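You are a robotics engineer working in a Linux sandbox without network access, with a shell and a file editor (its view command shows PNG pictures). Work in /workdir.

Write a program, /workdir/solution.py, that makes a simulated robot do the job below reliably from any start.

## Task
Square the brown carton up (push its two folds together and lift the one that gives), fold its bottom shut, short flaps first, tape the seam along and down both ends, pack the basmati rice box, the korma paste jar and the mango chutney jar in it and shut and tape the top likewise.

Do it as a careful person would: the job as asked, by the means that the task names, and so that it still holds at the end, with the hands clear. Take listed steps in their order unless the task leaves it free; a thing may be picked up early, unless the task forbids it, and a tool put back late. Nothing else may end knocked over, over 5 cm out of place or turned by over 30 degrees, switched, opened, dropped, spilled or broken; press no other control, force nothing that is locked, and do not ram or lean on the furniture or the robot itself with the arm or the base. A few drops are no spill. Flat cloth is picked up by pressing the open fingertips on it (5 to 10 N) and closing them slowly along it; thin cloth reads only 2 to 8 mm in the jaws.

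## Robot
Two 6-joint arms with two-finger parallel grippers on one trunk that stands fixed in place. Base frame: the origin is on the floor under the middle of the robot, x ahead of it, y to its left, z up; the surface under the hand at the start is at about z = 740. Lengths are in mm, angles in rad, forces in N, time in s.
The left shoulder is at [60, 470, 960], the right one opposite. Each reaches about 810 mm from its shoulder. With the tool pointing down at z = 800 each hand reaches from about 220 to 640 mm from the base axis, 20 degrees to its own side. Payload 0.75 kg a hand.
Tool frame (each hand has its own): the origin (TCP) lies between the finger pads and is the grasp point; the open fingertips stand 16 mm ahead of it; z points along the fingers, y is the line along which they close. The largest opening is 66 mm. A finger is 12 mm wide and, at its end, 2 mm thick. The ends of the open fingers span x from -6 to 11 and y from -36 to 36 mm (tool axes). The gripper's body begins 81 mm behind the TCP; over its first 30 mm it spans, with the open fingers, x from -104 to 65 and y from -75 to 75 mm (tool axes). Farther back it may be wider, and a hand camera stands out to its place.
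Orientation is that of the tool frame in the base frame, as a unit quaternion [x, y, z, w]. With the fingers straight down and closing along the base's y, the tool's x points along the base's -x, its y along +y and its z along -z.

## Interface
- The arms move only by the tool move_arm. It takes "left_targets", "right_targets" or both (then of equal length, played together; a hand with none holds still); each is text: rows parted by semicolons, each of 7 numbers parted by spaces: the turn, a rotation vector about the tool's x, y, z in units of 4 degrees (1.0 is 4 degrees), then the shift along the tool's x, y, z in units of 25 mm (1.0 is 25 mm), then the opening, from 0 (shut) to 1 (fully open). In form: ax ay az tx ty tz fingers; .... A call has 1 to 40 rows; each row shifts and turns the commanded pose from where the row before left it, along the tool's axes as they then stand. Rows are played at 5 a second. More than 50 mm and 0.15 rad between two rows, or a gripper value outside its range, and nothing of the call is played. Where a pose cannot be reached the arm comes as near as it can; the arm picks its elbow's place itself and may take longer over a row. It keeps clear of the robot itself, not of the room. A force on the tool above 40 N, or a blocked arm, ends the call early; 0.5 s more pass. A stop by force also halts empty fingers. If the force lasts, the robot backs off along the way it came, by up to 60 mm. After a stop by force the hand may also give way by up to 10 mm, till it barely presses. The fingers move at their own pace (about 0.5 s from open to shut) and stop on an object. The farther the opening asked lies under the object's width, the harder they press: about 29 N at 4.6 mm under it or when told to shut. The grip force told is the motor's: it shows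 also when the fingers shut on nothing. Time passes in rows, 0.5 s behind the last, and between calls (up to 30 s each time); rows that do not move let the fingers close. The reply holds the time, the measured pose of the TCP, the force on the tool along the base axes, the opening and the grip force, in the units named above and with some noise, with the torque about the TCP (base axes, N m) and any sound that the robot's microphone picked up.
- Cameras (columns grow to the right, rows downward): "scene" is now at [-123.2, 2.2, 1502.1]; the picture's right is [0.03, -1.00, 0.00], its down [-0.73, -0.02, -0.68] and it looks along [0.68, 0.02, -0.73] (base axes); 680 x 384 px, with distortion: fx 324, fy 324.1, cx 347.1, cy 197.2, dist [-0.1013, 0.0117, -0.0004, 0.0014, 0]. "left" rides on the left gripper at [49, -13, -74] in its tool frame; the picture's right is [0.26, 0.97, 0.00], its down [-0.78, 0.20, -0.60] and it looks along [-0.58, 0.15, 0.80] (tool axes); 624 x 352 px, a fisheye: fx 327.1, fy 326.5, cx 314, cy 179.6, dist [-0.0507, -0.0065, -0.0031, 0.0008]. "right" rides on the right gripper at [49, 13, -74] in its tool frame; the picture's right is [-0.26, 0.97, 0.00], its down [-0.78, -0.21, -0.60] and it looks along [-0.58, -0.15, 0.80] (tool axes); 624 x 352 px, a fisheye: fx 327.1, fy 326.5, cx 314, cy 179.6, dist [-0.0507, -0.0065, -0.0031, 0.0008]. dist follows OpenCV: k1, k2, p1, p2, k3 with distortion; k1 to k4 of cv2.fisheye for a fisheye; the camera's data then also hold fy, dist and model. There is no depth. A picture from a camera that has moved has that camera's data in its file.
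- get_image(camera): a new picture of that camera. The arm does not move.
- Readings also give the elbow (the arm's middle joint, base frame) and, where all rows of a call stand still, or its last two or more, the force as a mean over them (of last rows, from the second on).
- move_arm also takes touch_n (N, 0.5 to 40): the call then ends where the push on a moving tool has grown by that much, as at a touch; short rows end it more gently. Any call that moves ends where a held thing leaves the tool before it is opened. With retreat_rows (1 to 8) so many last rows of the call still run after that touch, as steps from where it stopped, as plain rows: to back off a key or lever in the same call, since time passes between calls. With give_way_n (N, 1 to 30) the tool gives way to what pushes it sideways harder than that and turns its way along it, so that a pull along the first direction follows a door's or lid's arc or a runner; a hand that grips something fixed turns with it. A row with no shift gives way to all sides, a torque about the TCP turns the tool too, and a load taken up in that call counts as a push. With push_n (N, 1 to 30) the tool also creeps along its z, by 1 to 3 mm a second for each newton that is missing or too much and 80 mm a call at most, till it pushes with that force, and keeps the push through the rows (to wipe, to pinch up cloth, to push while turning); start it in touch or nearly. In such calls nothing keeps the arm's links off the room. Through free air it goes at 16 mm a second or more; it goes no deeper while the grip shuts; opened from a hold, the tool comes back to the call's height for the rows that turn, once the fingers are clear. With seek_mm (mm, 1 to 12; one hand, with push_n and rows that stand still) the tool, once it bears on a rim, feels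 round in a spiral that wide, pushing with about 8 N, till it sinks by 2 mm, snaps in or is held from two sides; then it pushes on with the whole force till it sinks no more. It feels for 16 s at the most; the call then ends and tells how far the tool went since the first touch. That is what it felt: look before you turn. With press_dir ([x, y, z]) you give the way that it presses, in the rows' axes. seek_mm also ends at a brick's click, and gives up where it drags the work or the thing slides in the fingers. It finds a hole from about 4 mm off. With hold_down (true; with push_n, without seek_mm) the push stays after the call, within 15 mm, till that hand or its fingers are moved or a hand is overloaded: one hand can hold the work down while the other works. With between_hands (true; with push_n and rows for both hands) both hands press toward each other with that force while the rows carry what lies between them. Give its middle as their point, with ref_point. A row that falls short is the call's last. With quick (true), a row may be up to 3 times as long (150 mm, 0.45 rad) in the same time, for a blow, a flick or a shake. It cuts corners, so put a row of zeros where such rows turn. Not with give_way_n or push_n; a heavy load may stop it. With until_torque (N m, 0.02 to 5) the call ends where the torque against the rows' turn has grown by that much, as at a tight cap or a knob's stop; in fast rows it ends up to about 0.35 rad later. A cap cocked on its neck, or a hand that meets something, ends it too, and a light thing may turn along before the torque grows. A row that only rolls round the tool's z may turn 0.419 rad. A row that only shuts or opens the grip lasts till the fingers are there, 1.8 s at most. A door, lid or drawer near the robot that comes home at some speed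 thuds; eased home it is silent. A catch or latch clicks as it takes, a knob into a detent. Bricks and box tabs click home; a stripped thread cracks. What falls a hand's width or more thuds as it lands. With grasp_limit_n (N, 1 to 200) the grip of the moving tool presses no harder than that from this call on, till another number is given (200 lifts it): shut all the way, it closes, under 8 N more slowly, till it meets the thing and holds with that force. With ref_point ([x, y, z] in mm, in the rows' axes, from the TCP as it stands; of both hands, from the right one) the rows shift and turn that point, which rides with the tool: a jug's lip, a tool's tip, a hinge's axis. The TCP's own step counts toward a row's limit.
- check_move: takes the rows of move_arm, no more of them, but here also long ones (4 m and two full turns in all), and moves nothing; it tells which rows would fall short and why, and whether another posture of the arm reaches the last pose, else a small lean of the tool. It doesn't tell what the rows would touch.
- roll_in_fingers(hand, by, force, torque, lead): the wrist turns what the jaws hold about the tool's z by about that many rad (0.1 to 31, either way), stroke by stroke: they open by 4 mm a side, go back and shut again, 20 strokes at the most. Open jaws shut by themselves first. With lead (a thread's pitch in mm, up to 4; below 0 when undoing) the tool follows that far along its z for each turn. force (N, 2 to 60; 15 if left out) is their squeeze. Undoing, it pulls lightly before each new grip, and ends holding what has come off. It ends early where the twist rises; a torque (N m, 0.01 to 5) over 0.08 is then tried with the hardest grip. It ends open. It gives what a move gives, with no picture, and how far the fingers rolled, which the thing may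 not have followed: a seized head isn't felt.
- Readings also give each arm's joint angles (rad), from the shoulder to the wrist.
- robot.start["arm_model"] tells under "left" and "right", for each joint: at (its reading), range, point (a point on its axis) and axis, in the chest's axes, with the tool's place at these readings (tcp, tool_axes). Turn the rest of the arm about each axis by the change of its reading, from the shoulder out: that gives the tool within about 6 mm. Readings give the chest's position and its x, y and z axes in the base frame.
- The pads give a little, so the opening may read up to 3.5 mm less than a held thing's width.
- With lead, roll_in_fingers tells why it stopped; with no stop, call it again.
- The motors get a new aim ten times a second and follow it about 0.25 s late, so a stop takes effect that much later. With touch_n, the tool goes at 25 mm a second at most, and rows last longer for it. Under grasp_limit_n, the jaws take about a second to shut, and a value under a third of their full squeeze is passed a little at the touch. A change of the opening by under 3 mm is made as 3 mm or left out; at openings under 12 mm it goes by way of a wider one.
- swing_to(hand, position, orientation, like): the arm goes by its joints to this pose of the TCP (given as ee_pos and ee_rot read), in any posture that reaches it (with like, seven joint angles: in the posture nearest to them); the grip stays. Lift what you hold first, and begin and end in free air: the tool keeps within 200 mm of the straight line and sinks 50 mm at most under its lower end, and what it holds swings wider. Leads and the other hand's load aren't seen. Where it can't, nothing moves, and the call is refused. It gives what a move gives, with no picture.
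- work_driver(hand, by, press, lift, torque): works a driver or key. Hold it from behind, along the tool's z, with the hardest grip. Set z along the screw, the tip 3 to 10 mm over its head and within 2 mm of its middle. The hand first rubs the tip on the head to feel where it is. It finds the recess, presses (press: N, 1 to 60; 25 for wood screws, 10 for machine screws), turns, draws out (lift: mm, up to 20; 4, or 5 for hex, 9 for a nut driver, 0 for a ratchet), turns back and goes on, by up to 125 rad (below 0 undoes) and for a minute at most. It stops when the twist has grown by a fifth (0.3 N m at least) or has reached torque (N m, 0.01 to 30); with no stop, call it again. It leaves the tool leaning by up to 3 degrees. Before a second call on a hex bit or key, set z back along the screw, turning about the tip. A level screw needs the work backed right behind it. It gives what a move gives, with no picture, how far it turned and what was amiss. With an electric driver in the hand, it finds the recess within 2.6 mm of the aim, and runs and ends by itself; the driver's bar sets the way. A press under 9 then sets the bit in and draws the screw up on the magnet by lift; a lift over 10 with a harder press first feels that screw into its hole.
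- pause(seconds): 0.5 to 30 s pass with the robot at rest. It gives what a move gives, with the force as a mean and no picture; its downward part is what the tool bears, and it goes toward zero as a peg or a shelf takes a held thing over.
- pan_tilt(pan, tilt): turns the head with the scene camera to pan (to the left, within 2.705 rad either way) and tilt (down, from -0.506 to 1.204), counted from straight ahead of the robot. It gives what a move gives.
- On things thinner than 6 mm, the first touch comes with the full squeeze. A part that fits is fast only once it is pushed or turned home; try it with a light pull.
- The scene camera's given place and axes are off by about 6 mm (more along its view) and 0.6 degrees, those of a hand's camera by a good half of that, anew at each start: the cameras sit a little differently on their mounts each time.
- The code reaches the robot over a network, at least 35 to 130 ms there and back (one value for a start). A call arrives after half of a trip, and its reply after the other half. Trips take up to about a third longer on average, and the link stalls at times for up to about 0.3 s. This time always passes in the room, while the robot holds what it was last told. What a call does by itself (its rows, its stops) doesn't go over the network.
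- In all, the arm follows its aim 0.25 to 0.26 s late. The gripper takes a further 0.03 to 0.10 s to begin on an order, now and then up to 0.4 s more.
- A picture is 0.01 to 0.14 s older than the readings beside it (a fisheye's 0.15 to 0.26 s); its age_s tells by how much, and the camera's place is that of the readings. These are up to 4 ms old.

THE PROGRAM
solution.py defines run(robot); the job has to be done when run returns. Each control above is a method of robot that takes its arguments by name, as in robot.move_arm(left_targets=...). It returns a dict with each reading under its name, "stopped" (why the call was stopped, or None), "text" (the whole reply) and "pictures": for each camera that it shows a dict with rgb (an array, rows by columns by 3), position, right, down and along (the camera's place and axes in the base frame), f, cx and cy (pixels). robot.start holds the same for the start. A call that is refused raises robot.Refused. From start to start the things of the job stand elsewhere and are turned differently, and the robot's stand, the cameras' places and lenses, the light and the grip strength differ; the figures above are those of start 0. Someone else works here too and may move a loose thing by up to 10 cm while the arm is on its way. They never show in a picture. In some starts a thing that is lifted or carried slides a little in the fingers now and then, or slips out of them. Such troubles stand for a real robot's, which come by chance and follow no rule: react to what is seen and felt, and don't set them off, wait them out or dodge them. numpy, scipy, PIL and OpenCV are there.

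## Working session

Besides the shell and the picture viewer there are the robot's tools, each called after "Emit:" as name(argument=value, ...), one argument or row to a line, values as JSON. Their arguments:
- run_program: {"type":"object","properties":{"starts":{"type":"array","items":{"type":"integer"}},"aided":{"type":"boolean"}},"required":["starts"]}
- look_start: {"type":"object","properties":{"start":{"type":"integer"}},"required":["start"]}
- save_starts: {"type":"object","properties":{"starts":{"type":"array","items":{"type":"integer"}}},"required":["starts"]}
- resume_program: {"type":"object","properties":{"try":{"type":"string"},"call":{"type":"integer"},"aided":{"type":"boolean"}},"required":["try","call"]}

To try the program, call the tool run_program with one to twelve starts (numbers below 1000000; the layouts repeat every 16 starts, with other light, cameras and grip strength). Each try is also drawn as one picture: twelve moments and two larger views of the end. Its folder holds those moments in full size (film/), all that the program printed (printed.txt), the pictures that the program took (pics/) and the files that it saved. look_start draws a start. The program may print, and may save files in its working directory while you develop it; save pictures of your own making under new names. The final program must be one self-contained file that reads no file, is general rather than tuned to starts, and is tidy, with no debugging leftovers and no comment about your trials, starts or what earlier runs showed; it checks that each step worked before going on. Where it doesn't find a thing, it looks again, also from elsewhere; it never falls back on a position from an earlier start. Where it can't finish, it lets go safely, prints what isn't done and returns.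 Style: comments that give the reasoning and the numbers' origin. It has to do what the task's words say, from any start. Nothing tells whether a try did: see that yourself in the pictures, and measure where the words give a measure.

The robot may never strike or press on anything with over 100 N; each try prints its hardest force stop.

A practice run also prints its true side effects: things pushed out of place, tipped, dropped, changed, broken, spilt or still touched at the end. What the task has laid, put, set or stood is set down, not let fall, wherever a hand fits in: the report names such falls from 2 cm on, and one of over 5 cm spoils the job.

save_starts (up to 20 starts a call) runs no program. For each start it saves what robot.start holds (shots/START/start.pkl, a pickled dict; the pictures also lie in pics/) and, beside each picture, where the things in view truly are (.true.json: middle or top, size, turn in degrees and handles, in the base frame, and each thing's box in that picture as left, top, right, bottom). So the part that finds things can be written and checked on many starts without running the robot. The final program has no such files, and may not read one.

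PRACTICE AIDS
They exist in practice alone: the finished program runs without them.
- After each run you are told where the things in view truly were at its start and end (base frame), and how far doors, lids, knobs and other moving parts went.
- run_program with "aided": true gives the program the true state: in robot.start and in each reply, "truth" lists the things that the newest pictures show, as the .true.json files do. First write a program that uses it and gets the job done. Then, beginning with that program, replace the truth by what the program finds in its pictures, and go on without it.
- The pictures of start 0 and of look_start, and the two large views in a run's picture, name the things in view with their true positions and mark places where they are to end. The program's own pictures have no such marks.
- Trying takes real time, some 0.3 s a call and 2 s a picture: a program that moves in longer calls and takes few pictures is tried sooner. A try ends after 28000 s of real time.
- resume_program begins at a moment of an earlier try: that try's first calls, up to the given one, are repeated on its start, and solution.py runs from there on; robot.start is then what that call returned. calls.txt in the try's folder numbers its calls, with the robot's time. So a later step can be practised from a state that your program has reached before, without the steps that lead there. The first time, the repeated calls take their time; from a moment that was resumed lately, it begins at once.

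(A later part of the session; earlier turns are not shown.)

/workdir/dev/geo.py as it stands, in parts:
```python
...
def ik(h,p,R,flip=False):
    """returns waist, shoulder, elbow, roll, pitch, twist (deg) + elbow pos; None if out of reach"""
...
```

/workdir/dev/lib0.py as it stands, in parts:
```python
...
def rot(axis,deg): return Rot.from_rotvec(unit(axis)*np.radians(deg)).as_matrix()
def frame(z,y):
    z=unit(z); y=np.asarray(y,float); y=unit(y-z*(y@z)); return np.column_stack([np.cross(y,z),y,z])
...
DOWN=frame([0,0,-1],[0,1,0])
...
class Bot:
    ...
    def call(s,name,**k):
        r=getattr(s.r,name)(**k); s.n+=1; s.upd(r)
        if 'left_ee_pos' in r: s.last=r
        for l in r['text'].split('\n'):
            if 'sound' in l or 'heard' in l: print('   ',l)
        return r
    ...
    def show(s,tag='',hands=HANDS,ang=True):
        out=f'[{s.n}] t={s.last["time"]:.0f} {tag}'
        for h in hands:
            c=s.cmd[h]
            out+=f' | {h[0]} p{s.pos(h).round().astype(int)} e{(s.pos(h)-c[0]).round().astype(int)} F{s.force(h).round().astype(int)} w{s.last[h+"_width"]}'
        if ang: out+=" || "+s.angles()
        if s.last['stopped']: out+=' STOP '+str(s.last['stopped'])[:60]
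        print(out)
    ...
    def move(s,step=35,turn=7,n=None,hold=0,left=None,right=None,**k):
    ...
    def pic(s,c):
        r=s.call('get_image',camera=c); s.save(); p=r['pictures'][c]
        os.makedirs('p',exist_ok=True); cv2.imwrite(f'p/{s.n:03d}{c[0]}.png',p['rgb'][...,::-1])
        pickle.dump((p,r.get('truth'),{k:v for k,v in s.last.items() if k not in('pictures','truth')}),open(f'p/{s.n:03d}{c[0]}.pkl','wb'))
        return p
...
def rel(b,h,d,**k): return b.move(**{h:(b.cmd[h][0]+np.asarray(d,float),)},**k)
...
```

```bash
cd /workdir; cat > dev/e.py <<'EOF'
def run(robot):
    b=Bot(robot); T=b.T; b.pic('scene')
    Rz=rot(Z,T['inside']['yaw']+90); u=Rz@Y; w=Rz@X
    H=np.array(T['inside']['top'])+45*w-110*u; H[2]=743.5
    def pose(a,back=0,down=0):
        t=np.radians(a); lean=np.radians(min(max(a/2+12,30),70)); z=np.cos(lean)*u-np.sin(lean)*Z
        R=frame(z,u); C=H-150*np.cos(t)*u+150*np.sin(t)*Z
        return (C-(back+6)*z-down*Z,R,0.45)
    b.move(right=pose(32,50),hold=1); b.show()
    b.move(right=pose(32,0),step=8,hold=2); b.show(); b.pic('right')
    for a in (45,60,75,90):
        b.move(right=pose(a,-8),step=10,hold=1); b.show(f'a{a}'); print(T['inside']['top'])
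    b.pic('right')
    b.move(right=pose(90,-8,5),hold=2); b.show('press')
    rel(b,'left',60*u+30*Z); rel(b,'left',60*u+150*Z); b.show('left off'); b.pic('scene')
    for a in (105,120,135):
        b.move(right=pose(a,-8,5),step=10,hold=1); b.show(f'a{a}',['right']); print(T['inside']['top'])
    b.pic('scene')
    for a in (120,100,80):
        b.move(right=pose(a,15,0),step=10,hold=1); b.show(f'a{a}',['right']); print(T['inside']['top'])
    rel(b,'right',-50*u+50*Z,hold=3); b.show('off',['right']); b.pic('scene')
EOF
./mk dev/e.py 012 30
```

```text
(no output)
```

Emit:
resume_program(
  try="012_start10",
  call=30,
  aided=true,
)

```text
start 10: the program ran to its end; ended at 70 s after 22 calls; force stops 0; side effects: none; picture: runs/013_start10/film.png
truly, at the start (base frame, mm): brown carton middle [445.0, -55.0, 742.0], turned -90.0 degrees; basmati rice box middle [572.0, 280.0, 773.0], turned 40.0 degrees; brown carton inside top [400.0, -55.0, 818.0], turned -90.0 degrees; korma paste jar middle [610.0, 165.0, 773.0], turned 123.0 degrees; mango chutney jar middle [447.0, 241.0, 773.0], turned -113.0 degrees; brown carton left bottom flap middle [360.0, -20.0, 748.0], turned to 0.0 degrees (shut 90.0, open 0.0); brown carton front bottom flap middle [356.0, -55.0, 742.0], turned to 0.0 degrees (shut 90.0, open 0.0); lid middle [447.0, 241.0, 802.0], turned -113.0 degrees; brown carton left wall middle [445.0, -20.0, 748.0], turned to 2.0 degrees (shut 90.0, open 0.0); brown carton back bottom flap middle [356.0, -205.0, 751.0], turned to 0.0 degrees (shut 90.0, open 0.0); brown carton back wall middle [445.0, -205.0, 751.0], turned to 178.0 degrees (shut 90.0, open 0.0); brown carton left top flap middle [530.0, -20.0, 748.0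], turned to 0.0 degrees (shut 90.0, open 0.0); brown carton front top flap middle [534.0, -55.0, 742.0], turned to 0.0 degrees (shut 90.0, open 0.0); gold star middle [445.0, 395.0, 777.0], turned -90.0 degrees; brown carton back top flap middle [534.0, -205.0, 751.0], turned to 0.0 degrees (shut 90.0, open 0.0); wooden bead middle [380.0, 456.0, 752.0], turned 90.0 degrees
truly, at the end (base frame, mm): brown carton middle [474.0, 66.0, 781.0], turned -83.0 degrees; basmati rice box middle [572.0, 280.0, 773.0], turned 40.0 degrees; brown carton inside top [433.0, 33.0, 853.0], turned -83.0 degrees; mango chutney jar middle [446.0, 278.0, 773.0], turned -103.0 degrees; brown carton left wall middle [471.0, 93.0, 833.0], turned to 27.4 degrees (shut 90.0, open 0.0); brown carton left top flap middle [555.0, 104.0, 834.0], turned to -0.8 degrees (shut 90.0, open 0.0); lid middle [446.0, 278.0, 802.0], turned -103.0 degrees; brown carton left bottom flap middle [386.0, 83.0, 833.0], turned to 0.0 degrees (shut 90.0, open 0.0); lid middle [610.0, 165.0, 802.0], turned 122.0 degrees; brown carton front bottom flap middle [386.0, 55.0, 782.0], turned to 1.1 degrees (shut 90.0, open 0.0); brown carton back bottom flap middle [404.0, -94.0, 801.0], turned to 0.1 degrees (shut 90.0, open 0.0); brown carton back wall middle [492.0, -83.0, 801.0], turned to 152.6 degrees (shut 90.0, open 0.0); brown carton right bottom flap middle [411.0, -121.0, 751.0], turned to 1.3 degrees (shut 90.0, open 0.0); brown carton right wall middle [496.0, -111.0, 750.0], turned to 27.4 degrees (shut 90.0, open 0.0); gold star middle [445.0, 395.0, 777.0], turned -90.0 degrees; brown carton back top flap middle [580.0, -72.0, 801.0], turned to 0.2 degrees (shut 90.0, open 0.0)
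truly, parts that move: brown carton left bottom flap turns from 90 (shut) to 0 (open) degrees: 0 at the start, 0 to 0 on the way, 0 at the end; brown carton front bottom flap turns from 90 (shut) to 0 (open) degrees: 0 at the start, 0 to 1.1 on the way, 1.1 at the end; brown carton left wall turns from 90 (shut) to 0 (open) degrees: 2 at the start, 2 to 81.7 on the way, 27.4 at the end; brown carton back bottom flap turns from 90 (shut) to 0 (open) degrees: 0 at the start, 0 to 0.1 on the way, 0.1 at the end; brown carton back wall turns from 90 (shut) to 0 (open) degrees: 178 at the start, 98.4 to 178 on the way, 152.6 at the end; brown carton left top flap turns from 90 (shut) to 0 (open) degrees: 0 at the start, -0.8 to 0 on the way, -0.8 at the end; brown carton front top flap turns from 90 (shut) to 0 (open) degrees: 0 at the start, 0 to 0 on the way, 0 at the end; brown carton back top flap turns from 90 (shut) to 0 (open) degrees: 0 at the start, 0 to 0.2 on the way, 0.2 at the end
```

```bash
cd /workdir; ./last 3 1
```

```text
runs/013_start10/
[32] t=43  | l p[462  66 754] e[4 7 7] F[-6  8  8] w0.0 | r p[ 432 -337  855] e[-4  1  4] F[2 0 4] w29.9 || lw=32 rw=32
[33] t=46  | l p[462  66 754] e[4 7 7] F[-5  6  8] w0.0 | r p[ 432 -297  828] e[-7 -2  2] F[-6 -1  4] w29.9 || lw=32 rw=32
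[35] t=47 a45 | l p[462  66 754] e[4 7 7] F[-5  6  8] w0.0 | r p[ 431 -270  840] e[-10  -3  -8] F[-1 -2 -8] w30.2 || lw=36 rw=36
[411.0, -50.0, 818.0]
[36] t=49 a60 | l p[463  68 754] e[5 9 7] F[-6  7  8] w0.0 | r p[ 443 -253  865] e[  0 -17  -7] F[-2 -9 -3] w32.4 || lw=43 rw=43
[416.0, -47.0, 822.0]
[37] t=51 a75 | l p[464  70 754] e[ 6 11  7] F[-3  6  7] w0.0 | r p[ 452 -227  886] e[  7 -26  -1] F[ -3 -13   4] w37.4 || lw=57 rw=57
[423.0, -47.0, 821.0]
[38] t=52 a90 | l p[464  70 754] e[ 6 11  7] F[-2  6  5] w0.0 | r p[ 453 -175  902] e[  5 -14  10] F[-10 -11  12] w45.4 || lw=81 rw=81
[424.0, -51.0, 819.0]
[40] t=54 press | l p[464  70 754] e[ 6 11  7] F[-2  5  5] w0.0 | r p[ 453 -174  902] e[  5 -13  15] F[-11 -12  19] w45.0 || lw=82 rw=82
[42] t=57 left off | l p[462 181 914] e[0 0 0] F[-5  2  0] w0.0 | r p[ 444 -163  889] e[-5 -1  2] F[-1  0 -1] w29.2 || fbf=1 ltf=-1 lw=27 rbf=1 rw=27 STOP stopped in row 5 (right hand): the held thing left the tool;
[44] t=58 a105 | r p[ 446 -127  885] e[-5 -4  3] F[-11  -7   0] w29.2 || fbf=1 ltf=-1 lw=27 rbf=1 rtf=1 rw=27
[433.0, 33.0, 853.0]
[45] t=60 a120 | r p[447 -90 869] e[-6 -2  2] F[-10  -8   0] w29.2 || fbf=1 ltf=-1 lw=27 rbf=1 rtf=1 rw=27
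[433.0, 33.0, 853.0]
[46] t=62 a135 | r p[450 -60 842] e[-5 -4  0] F[ -9 -10   2] w29.2 || fbf=1 ltf=-1 lw=27 rbf=1 rtf=1 rw=27
[433.0, 33.0, 853.0]
[48] t=64 a120 | r p[448 -95 885] e[-5  0 -8] F[12 10 -4] w29.2 || fbf=1 ltf=-1 lw=27 rbf=1 rtf=1 rw=27
[433.0, 33.0, 853.0]
[49] t=66 a100 | r p[ 445 -148  904] e[-4 -1 -6] F[13  8 -1] w29.2 || fbf=1 ltf=-1 lw=27 rbf=1 rtf=1 rw=27
[433.0, 33.0, 853.0]
[50] t=68 a80 | r p[ 441 -201  905] e[-5  0 -3] F[11  5 -3] w29.2 || fbf=1 ltf=-1 lw=27 rbf=1 rtf=1 rw=27
[433.0, 33.0, 853.0]
[51] t=70 off | r p[ 439 -253  954] e[-3 -1 -4] F[ 9  3 -3] w29.2 || fbf=1 ltf=-1 lw=27 rbf=1 rw=27
```

View /workdir/work/m.png

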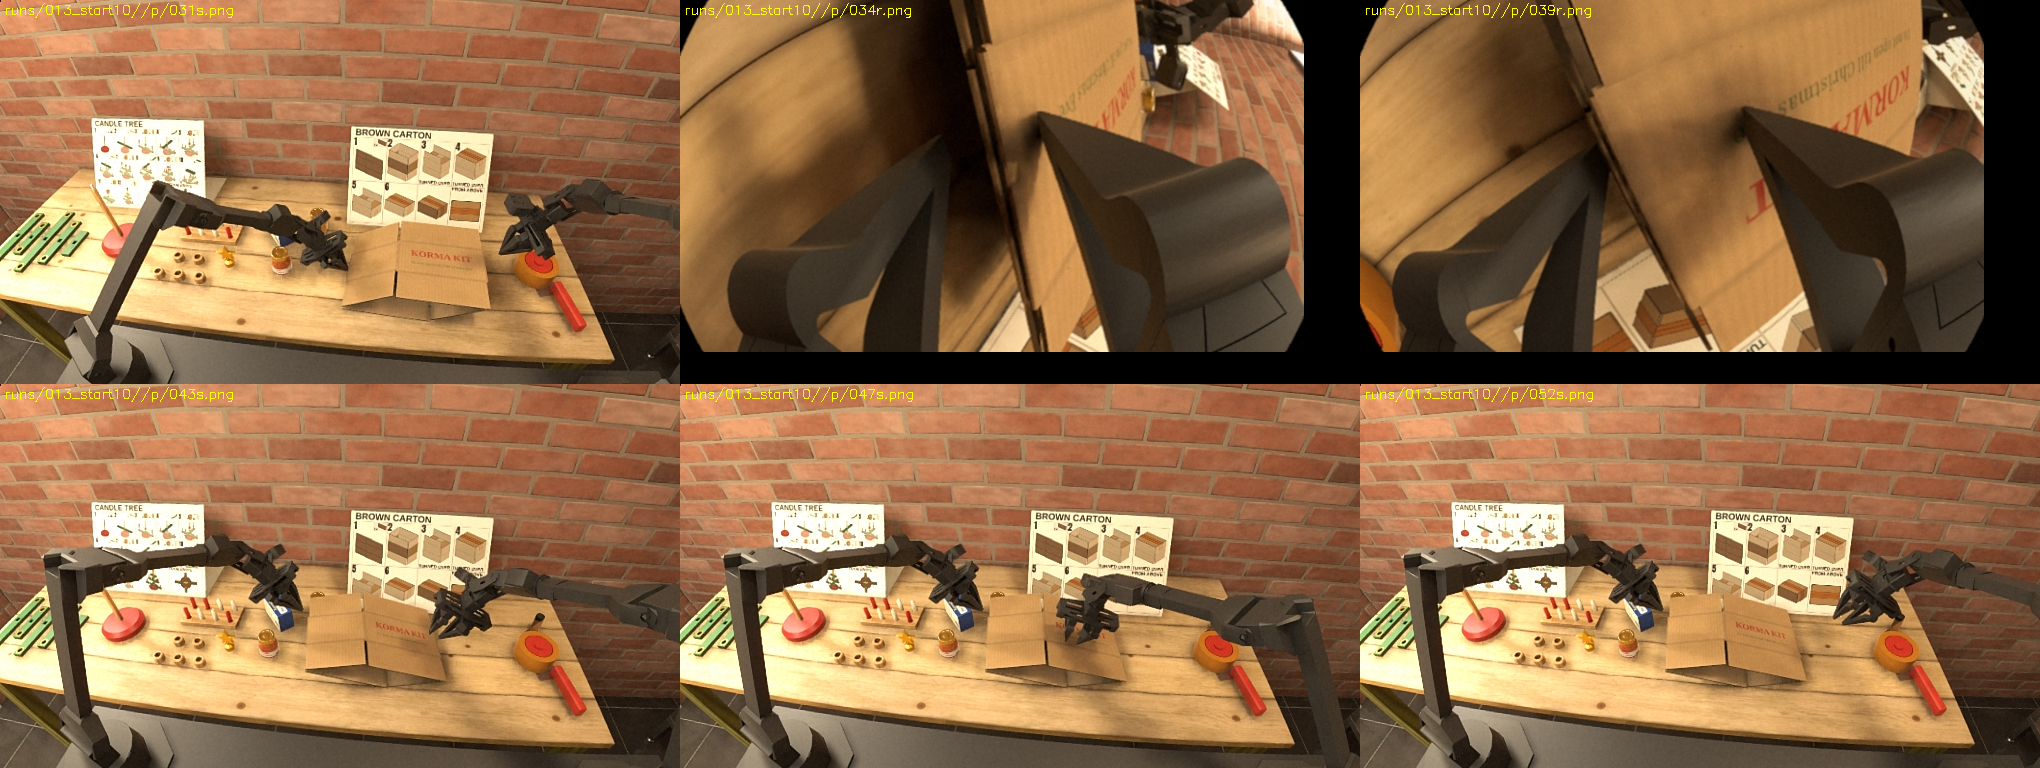

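```bash
cd /workdir; cat >> dev/lib0.py <<'EOF'
def brief(b,*names):
    for n in names:
        t=b.T.get(n if n!='carton' else 'brown carton')
        if t: print('     ',n,'' if (n if n!='carton' else 'brown carton') in b.fresh else '(old)',{k:v for k,v in t.items() if k in('centre','top','yaw','tilt','axis','pivot','now','handles')})
EOF
cat > dev/e.py <<'EOF'
def run(robot):
    b=Bot(robot); T=b.T; b.pic('scene')
    Rz=rot(Z,T['inside']['yaw']+90); u=Rz@Y; w=Rz@X
    f=T['back bottom flap']; piv=np.array(f['pivot']); G=piv-55*w-40*u
    b.move(left=(b.cmd['left'][0]+30*u+50*Z,)); b.move(left=([400,200,1000],DOWN,1))
    def ori(p): z=np.cos(np.radians(p))*w-np.sin(np.radians(p))*Z; return frame(z,-Z if p<80 else -w)
    R=ori(25); print(R,ik('right',G,R),ik('right',G,R@rot(Z,180)))
    b.move(right=([380,-300,980],))
    b.move(right=(G-55*w+100*Z,R,0.6),turn=6); b.show()
    b.move(right=(G-55*w+8*Z,),hold=2); b.show(); b.pic('right')
    b.move(right=(G-15*w+8*Z,),step=10,hold=2); b.show(); b.pic('right')
    b.move(right=(None,None,0),hold=4); b.show(); b.pic('scene'); brief(b,'inside','back bottom flap')
    G=b.cmd['right'][0]
    for p,dz,dx in ((40,70,10),(60,140,30),(90,200,70)):
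        b.move(right=(G+dz*Z+dx*w,ori(p)),step=15,turn=4,hold=1); b.show(f'p{p}',['right']); b.pic('scene'); brief(b,'inside','back bottom flap')
EOF
./mk dev/e.py 012 30
```

```text
(no output)
```

Emit:
resume_program(
  try="012_start10",
  call=30,
  aided=true,
)

```text
start 10: the program ran to its end; ended at 58 s after 17 calls; force stops 0; side effects: none; picture: runs/014_start10/film.png
truly, at the start (base frame, mm): brown carton middle [445.0, -55.0, 742.0], turned -90.0 degrees; basmati rice box middle [572.0, 280.0, 773.0], turned 40.0 degrees; brown carton inside top [400.0, -55.0, 818.0], turned -90.0 degrees; korma paste jar middle [610.0, 165.0, 773.0], turned 123.0 degrees; mango chutney jar middle [447.0, 241.0, 773.0], turned -113.0 degrees; brown carton left bottom flap middle [360.0, -20.0, 748.0], turned to 0.0 degrees (shut 90.0, open 0.0); brown carton front bottom flap middle [356.0, -55.0, 742.0], turned to 0.0 degrees (shut 90.0, open 0.0); lid middle [447.0, 241.0, 802.0], turned -113.0 degrees; brown carton left wall middle [445.0, -20.0, 748.0], turned to 2.0 degrees (shut 90.0, open 0.0); brown carton back bottom flap middle [356.0, -205.0, 751.0], turned to 0.0 degrees (shut 90.0, open 0.0); brown carton back wall middle [445.0, -205.0, 751.0], turned to 178.0 degrees (shut 90.0, open 0.0); brown carton left top flap middle [530.0, -20.0, 748.0], turned to 0.0 degrees (shut 90.0, open 0.0); brown carton front top flap middle [534.0, -55.0, 742.0], turned to 0.0 degrees (shut 90.0, open 0.0); gold star middle [445.0, 395.0, 777.0], turned -90.0 degrees; brown carton back top flap middle [534.0, -205.0, 751.0], turned to 0.0 degrees (shut 90.0, open 0.0); wooden bead middle [380.0, 456.0, 752.0], turned 90.0 degrees
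truly, at the end (base frame, mm): brown carton middle [455.0, -53.0, 742.0], turned -94.0 degrees; basmati rice box middle [572.0, 280.0, 773.0], turned 40.0 degrees; brown carton inside top [411.0, -50.0, 818.0], turned -94.0 degrees; korma paste jar middle [610.0, 165.0, 773.0], turned 123.0 degrees; mango chutney jar middle [447.0, 241.0, 773.0], turned -113.0 degrees; lid middle [447.0, 241.0, 802.0], turned -113.0 degrees; brown carton back bottom flap middle [358.0, -173.0, 826.0], turned to 0.0 degrees (shut 90.0, open 0.0); brown carton back wall middle [446.0, -180.0, 826.0], turned to 147.6 degrees (shut 90.0, open 0.0); brown carton back top flap middle [535.0, -186.0, 826.0], turned to 0.0 degrees (shut 90.0, open 0.0); brown carton right bottom flap middle [358.0, -221.0, 782.0], turned to -0.0 degrees (shut 90.0, open 0.0); brown carton right wall middle [443.0, -227.0, 782.0], turned to 32.4 degrees (shut 90.0, open 0.0); lid middle [610.0, 165.0, 802.0], turned 123.0 degrees; brown carton left bottom flap middle [374.0, 0.0, 786.0], turned to 0.0 degrees (shut 90.0, open 0.0); brown carton left wall middle [459.0, -6.0, 786.0], turned to 32.4 degrees (shut 90.0, open 0.0); gold star middle [445.0, 395.0, 777.0], turned -90.0 degrees; brown carton right top flap middle [528.0, -233.0, 782.0], turned to -0.0 degrees (shut 90.0, open 0.0)
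truly, parts that move: brown carton left bottom flap turns from 90 (shut) to 0 (open) degrees: 0 at the start, 0 to 0 on the way, 0 at the end; brown carton front bottom flap turns from 90 (shut) to 0 (open) degrees: 0 at the start, 0 to 0 on the way, 0 at the end; brown carton left wall turns from 90 (shut) to 0 (open) degrees: 2 at the start, 2 to 65.2 on the way, 32.4 at the end; brown carton back bottom flap turns from 90 (shut) to 0 (open) degrees: 0 at the start, 0 to 0 on the way, 0 at the end; brown carton back wall turns from 90 (shut) to 0 (open) degrees: 178 at the start, 114.8 to 178 on the way, 147.6 at the end; brown carton left top flap turns from 90 (shut) to 0 (open) degrees: 0 at the start, 0 to 0 on the way, 0 at the end; brown carton front top flap turns from 90 (shut) to 0 (open) degrees: 0 at the start, 0 to 0 on the way, 0 at the end; brown carton back top flap turns from 90 (shut) to 0 (open) degrees: 0 at the start, 0 to 0 on the way, 0 at the end
```

```bash
cd /workdir; ./last 4 0.8
```

```text
runs/014_start10/
[[-0.1 -0.4  0.9]
 [-1.   0.  -0.1]
 [-0.  -0.9 -0.4]] (array([ 70.1,  28.3, 133.7, -96.9,  61.4,  70.2]), array([ 126.3, -286.6, 1195.7])) (array([  70.1,   28.3,  133.7,  -96.9,   61.4, -109.8]), array([ 126.3, -286.6, 1195.7]))
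[35] t=47  | l p[400 201 994] e[ 0  1 -6] F[ 2 -1 -4] w65.5 | r p[ 280 -215  927] e[-4 -7  1] F[-1 -7  2] w40.0 || lw=32 rw=32
[36] t=48  | l p[400 201 994] e[ 0  1 -6] F[ 1 -1 -5] w65.5 | r p[ 281 -211  870] e[-2 -3 36] F[0 3 3] w40.0 || lw=32 rw=32
[38] t=50  | l p[400 201 994] e[ 0  1 -6] F[ 2 -1 -4] w65.5 | r p[ 320 -217  866] e[-3 -6 32] F[-3 -6  4] w40.0 || lw=32 rw=32
[40] t=52  | l p[400 201 994] e[ 0  1 -6] F[ 2 -1 -4] w65.5 | r p[ 320 -216  865] e[-3 -5 31] F[-2 -6  3] w0.0 || lw=32 rw=32
      inside  {'top': [411.0, -50.0, 818.0], 'yaw': -94.0}
      back bottom flap  {'centre': [358.0, -173.0, 826.0], 'handles': [[325.0, -207.0, 826.0]], 'axis': [-0.07, -1.0, 0.0], 'pivot': [396.0, -176.0, 826.0], 'now': 0.0}
[42] t=54 p40 | r p[ 330 -216  926] e[-3 -4 22] F[ 0  0 -5] w0.0 || lw=32 rw=32
      inside  {'top': [411.0, -50.0, 818.0], 'yaw': -94.0}
      back bottom flap  {'centre': [358.0, -173.0, 826.0], 'handles': [[325.0, -207.0, 826.0]], 'axis': [-0.07, -1.0, 0.0], 'pivot': [396.0, -176.0, 826.0], 'now': 0.0}
[44] t=56 p60 | r p[ 351 -214  994] e[-2 -1 20] F[ 0 -1 -6] w0.0 || lw=32 rw=32
      inside  {'top': [411.0, -50.0, 818.0], 'yaw': -94.0}
      back bottom flap  {'centre': [358.0, -173.0, 826.0], 'handles': [[325.0, -207.0, 826.0]], 'axis': [-0.07, -1.0, 0.0], 'pivot': [396.0, -176.0, 826.0], 'now': 0.0}
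[46] t=58 p90 | r p[ 392 -217 1061] e[-1 -1 27] F[-10  -8  -6] w0.0 || lw=32 rw=32
      inside  {'top': [411.0, -50.0, 818.0], 'yaw': -94.0}
      back bottom flap  {'centre': [358.0, -173.0, 826.0], 'handles': [[325.0, -207.0, 826.0]], 'axis': [-0.07, -1.0, 0.0], 'pivot': [396.0, -176.0, 826.0], 'now': 0.0}
```

View /workdir/work/m.png

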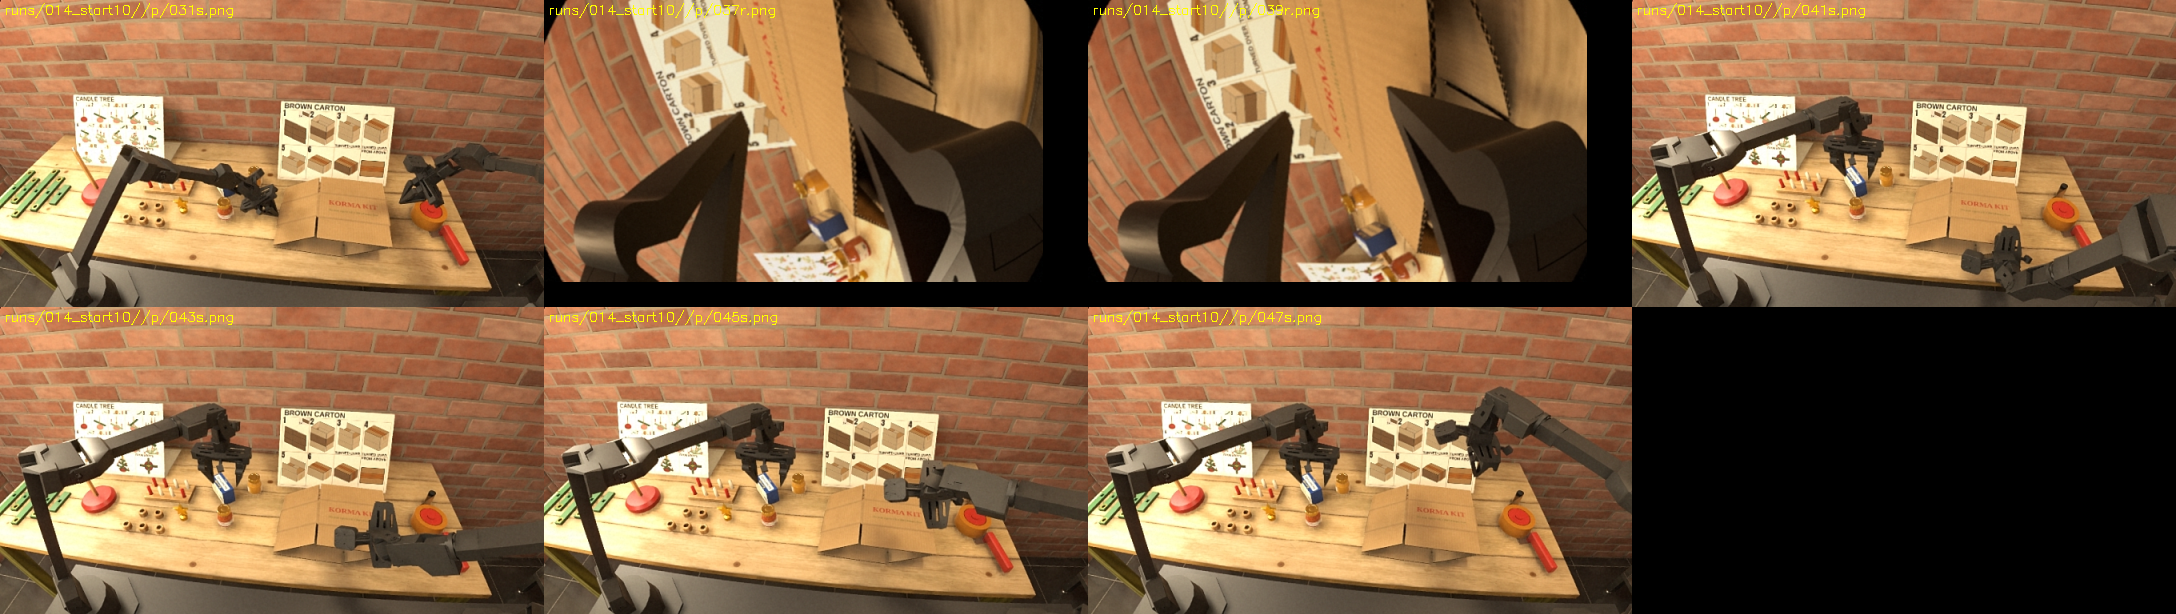

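```bash
cd /workdir; python3 - <<'EOF'
s=open('dev/lib0.py').read()
s=s.replace("            if 'sound' in l or 'heard' in l: print('   ',l)","            if not l.startswith(('time','left_','right_','chest','head pan','taken','stops so far','stopped in','left joints allow','right joints allow')): print('    >>',l[:300])")
open('dev/lib0.py','w').write(s)
EOF
cat > dev/e.py <<'EOF'
def run(robot):
    b=Bot(robot); T=b.T; b.pic('scene')
    Rz=rot(Z,T['inside']['yaw']+90); u=Rz@Y; w=Rz@X
    f=T['back bottom flap']; piv=np.array(f['pivot']); G=piv-65*w-40*u
    b.move(left=(b.cmd['left'][0]+30*u+50*Z,)); b.move(left=([400,200,1000],DOWN,1))
    def ori(g,psi=40):
        a=np.cos(np.radians(g))*w-np.sin(np.radians(g))*Z; n=np.cross(u,a)
        return frame(np.cos(np.radians(psi))*a+np.sin(np.radians(psi))*u,n)
    R=ori(30); print(R,ik('right',G,R),ik('right',G,R@rot(Z,180)))
    b.move(right=([380,-300,980],))
    b.move(right=(G-40*w+100*Z,R,0.7),turn=6); b.show()
    b.move(right=(G-40*w+8*Z,),hold=2); b.show(); b.pic('right')
    b.move(right=(G+8*Z,),step=10,hold=2); b.show(); b.pic('right')
    b.move(right=(None,None,0),hold=4); b.show(); b.pic('scene'); brief(b,'inside','back bottom flap')
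    G=b.cmd['right'][0]
    for p,dz,dx in ((40,70,10),(60,140,30),(90,200,70)):
        b.move(right=(G+dz*Z+dx*w,ori(p)),step=15,turn=4,hold=1); b.show(f'p{p}',['right']); b.pic('scene'); brief(b,'inside','back bottom flap')
EOF
./mk dev/e.py 012 30
```

```text
(no output)
```

Emit:
resume_program(
  try="012_start10",
  call=30,
  aided=true,
)

```text
start 10: the program ran to its end; ended at 56 s after 17 calls; force stops 0; side effects: none; picture: runs/015_start10/film.png
truly, at the start (base frame, mm): brown carton middle [445.0, -55.0, 742.0], turned -90.0 degrees; basmati rice box middle [572.0, 280.0, 773.0], turned 40.0 degrees; brown carton inside top [400.0, -55.0, 818.0], turned -90.0 degrees; korma paste jar middle [610.0, 165.0, 773.0], turned 123.0 degrees; mango chutney jar middle [447.0, 241.0, 773.0], turned -113.0 degrees; brown carton left bottom flap middle [360.0, -20.0, 748.0], turned to 0.0 degrees (shut 90.0, open 0.0); brown carton front bottom flap middle [356.0, -55.0, 742.0], turned to 0.0 degrees (shut 90.0, open 0.0); lid middle [447.0, 241.0, 802.0], turned -113.0 degrees; brown carton left wall middle [445.0, -20.0, 748.0], turned to 2.0 degrees (shut 90.0, open 0.0); brown carton back bottom flap middle [356.0, -205.0, 751.0], turned to 0.0 degrees (shut 90.0, open 0.0); brown carton back wall middle [445.0, -205.0, 751.0], turned to 178.0 degrees (shut 90.0, open 0.0); brown carton left top flap middle [530.0, -20.0, 748.0], turned to 0.0 degrees (shut 90.0, open 0.0); brown carton front top flap middle [534.0, -55.0, 742.0], turned to 0.0 degrees (shut 90.0, open 0.0); gold star middle [445.0, 395.0, 777.0], turned -90.0 degrees; brown carton back top flap middle [534.0, -205.0, 751.0], turned to 0.0 degrees (shut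 90.0, open 0.0); wooden bead middle [380.0, 456.0, 752.0], turned 90.0 degrees
truly, at the end (base frame, mm): brown carton middle [455.0, -53.0, 742.0], turned -94.0 degrees; basmati rice box middle [572.0, 280.0, 773.0], turned 40.0 degrees; brown carton inside top [411.0, -50.0, 818.0], turned -94.0 degrees; korma paste jar middle [610.0, 165.0, 773.0], turned 123.0 degrees; mango chutney jar middle [447.0, 241.0, 773.0], turned -113.0 degrees; lid middle [447.0, 241.0, 802.0], turned -113.0 degrees; brown carton back wall middle [446.0, -180.0, 826.0], turned to 147.6 degrees (shut 90.0, open 0.0); brown carton back top flap middle [535.0, -186.0, 826.0], turned to 0.0 degrees (shut 90.0, open 0.0); lid middle [610.0, 165.0, 802.0], turned 123.0 degrees; brown carton left bottom flap middle [374.0, 0.0, 786.0], turned to 0.0 degrees (shut 90.0, open 0.0); brown carton back bottom flap middle [358.0, -173.0, 826.0], turned to 0.0 degrees (shut 90.0, open 0.0); brown carton left wall middle [459.0, -6.0, 786.0], turned to 32.4 degrees (shut 90.0, open 0.0); gold star middle [445.0, 395.0, 777.0], turned -90.0 degrees; brown carton right wall middle [443.0, -227.0, 782.0], turned to 32.4 degrees (shut 90.0, open 0.0); brown carton right top flap middle [528.0, -233.0, 782.0], turned to -0.0 degrees (shut 90.0, open 0.0); brown carton right bottom flap middle [358.0, -221.0, 782.0], turned to -0.0 degrees (shut 90.0, open 0.0)
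truly, parts that move: brown carton left bottom flap turns from 90 (shut) to 0 (open) degrees: 0 at the start, 0 to 0 on the way, 0 at the end; brown carton front bottom flap turns from 90 (shut) to 0 (open) degrees: 0 at the start, 0 to 0 on the way, 0 at the end; brown carton left wall turns from 90 (shut) to 0 (open) degrees: 2 at the start, 2 to 65.2 on the way, 32.4 at the end; brown carton back bottom flap turns from 90 (shut) to 0 (open) degrees: 0 at the start, 0 to 0 on the way, 0 at the end; brown carton back wall turns from 90 (shut) to 0 (open) degrees: 178 at the start, 114.8 to 178 on the way, 147.6 at the end; brown carton left top flap turns from 90 (shut) to 0 (open) degrees: 0 at the start, 0 to 0 on the way, 0 at the end; brown carton front top flap turns from 90 (shut) to 0 (open) degrees: 0 at the start, 0 to 0 on the way, 0 at the end; brown carton back top flap turns from 90 (shut) to 0 (open) degrees: 0 at the start, 0 to 0 on the way, 0 at the end
```

```bash
cd /workdir; ./last 4 0.8
```

```text
runs/015_start10/
[[ 0.5 -0.5  0.7]
 [-0.8  0.   0.6]
 [-0.3 -0.9 -0.4]] (array([  47.7,   26.3,  153.3, -172.4,   67. ,  110.3]), array([ 185.5, -332.1, 1202.5])) (array([  47.7,   26.3,  153.3, -172.4,   67. ,  -69.7]), array([ 185.5, -332.1, 1202.5]))
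    >> right hand out of reach, approached as far as the arm can: row 8 (row 8: joint 6 at its end (1 is at the shoulder); short by 5.0 mm and 0.035 rad)
[35] t=46  | l p[400 201 992] e[ 0  1 -8] F[ 2 -1 -5] w65.5 | r p[ 314 -239  946] e[ 25 -30  20] F[8 4 0] w46.4 || lw=32 rw=32
    >> right hand out of reach, approached as far as the arm can: row 1 (row 1: joint 6 at its end (1 is at the shoulder); short by 28.0 mm and 0.0 rad)
[36] t=47  | l p[400 201 992] e[ 0  1 -8] F[ 1 -1 -6] w65.5 | r p[ 313 -240  945] e[ 25 -31 111] F[6 4 1] w46.4 || lw=32 rw=32
    >> right hand out of reach, approached as far as the arm can: row 3 (row 3: joint 6 at its end (1 is at the shoulder); short by 10.0 mm and 0.0 rad)
[38] t=48  | l p[400 201 992] e[ 0  1 -8] F[ 2 -1 -6] w65.5 | r p[ 327 -243  936] e[ -1 -31 102] F[-7 -3  1] w46.4 || lw=32 rw=32
[40] t=50  | l p[400 201 992] e[ 0  1 -8] F[ 2 -1 -5] w65.5 | r p[ 328 -243  937] e[  0 -32 103] F[-5 -4  1] w0.0 || lw=32 rw=32
      inside  {'top': [411.0, -50.0, 818.0], 'yaw': -94.0}
      back bottom flap  {'centre': [358.0, -173.0, 826.0], 'handles': [[325.0, -207.0, 826.0]], 'axis': [-0.07, -1.0, 0.0], 'pivot': [396.0, -176.0, 826.0], 'now': 0.0}
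[42] t=52 p40 | r p[ 360 -239  995] e[ 22 -27  91] F[-6 -2 -4] w0.0 || lw=32 rw=32
      inside  {'top': [411.0, -50.0, 818.0], 'yaw': -94.0}
      back bottom flap  {'centre': [358.0, -173.0, 826.0], 'handles': [[325.0, -207.0, 826.0]], 'axis': [-0.07, -1.0, 0.0], 'pivot': [396.0, -176.0, 826.0], 'now': 0.0}
[44] t=54 p60 | r p[ 404 -238 1056] e[ 46 -25  82] F[-9 -3 -5] w0.0 || lw=32 rw=32
      inside  {'top': [411.0, -50.0, 818.0], 'yaw': -94.0}
      back bottom flap  {'centre': [358.0, -173.0, 826.0], 'handles': [[325.0, -207.0, 826.0]], 'axis': [-0.07, -1.0, 0.0], 'pivot': [396.0, -176.0, 826.0], 'now': 0.0}
[46] t=56 p90 | r p[ 464 -239 1100] e[ 65 -23  66] F[-15  -2  -7] w0.0 || lw=32 rw=32
      inside  {'top': [411.0, -50.0, 818.0], 'yaw': -94.0}
      back bottom flap  {'centre': [358.0, -173.0, 826.0], 'handles': [[325.0, -207.0, 826.0]], 'axis': [-0.07, -1.0, 0.0], 'pivot': [396.0, -176.0, 826.0], 'now': 0.0}
```

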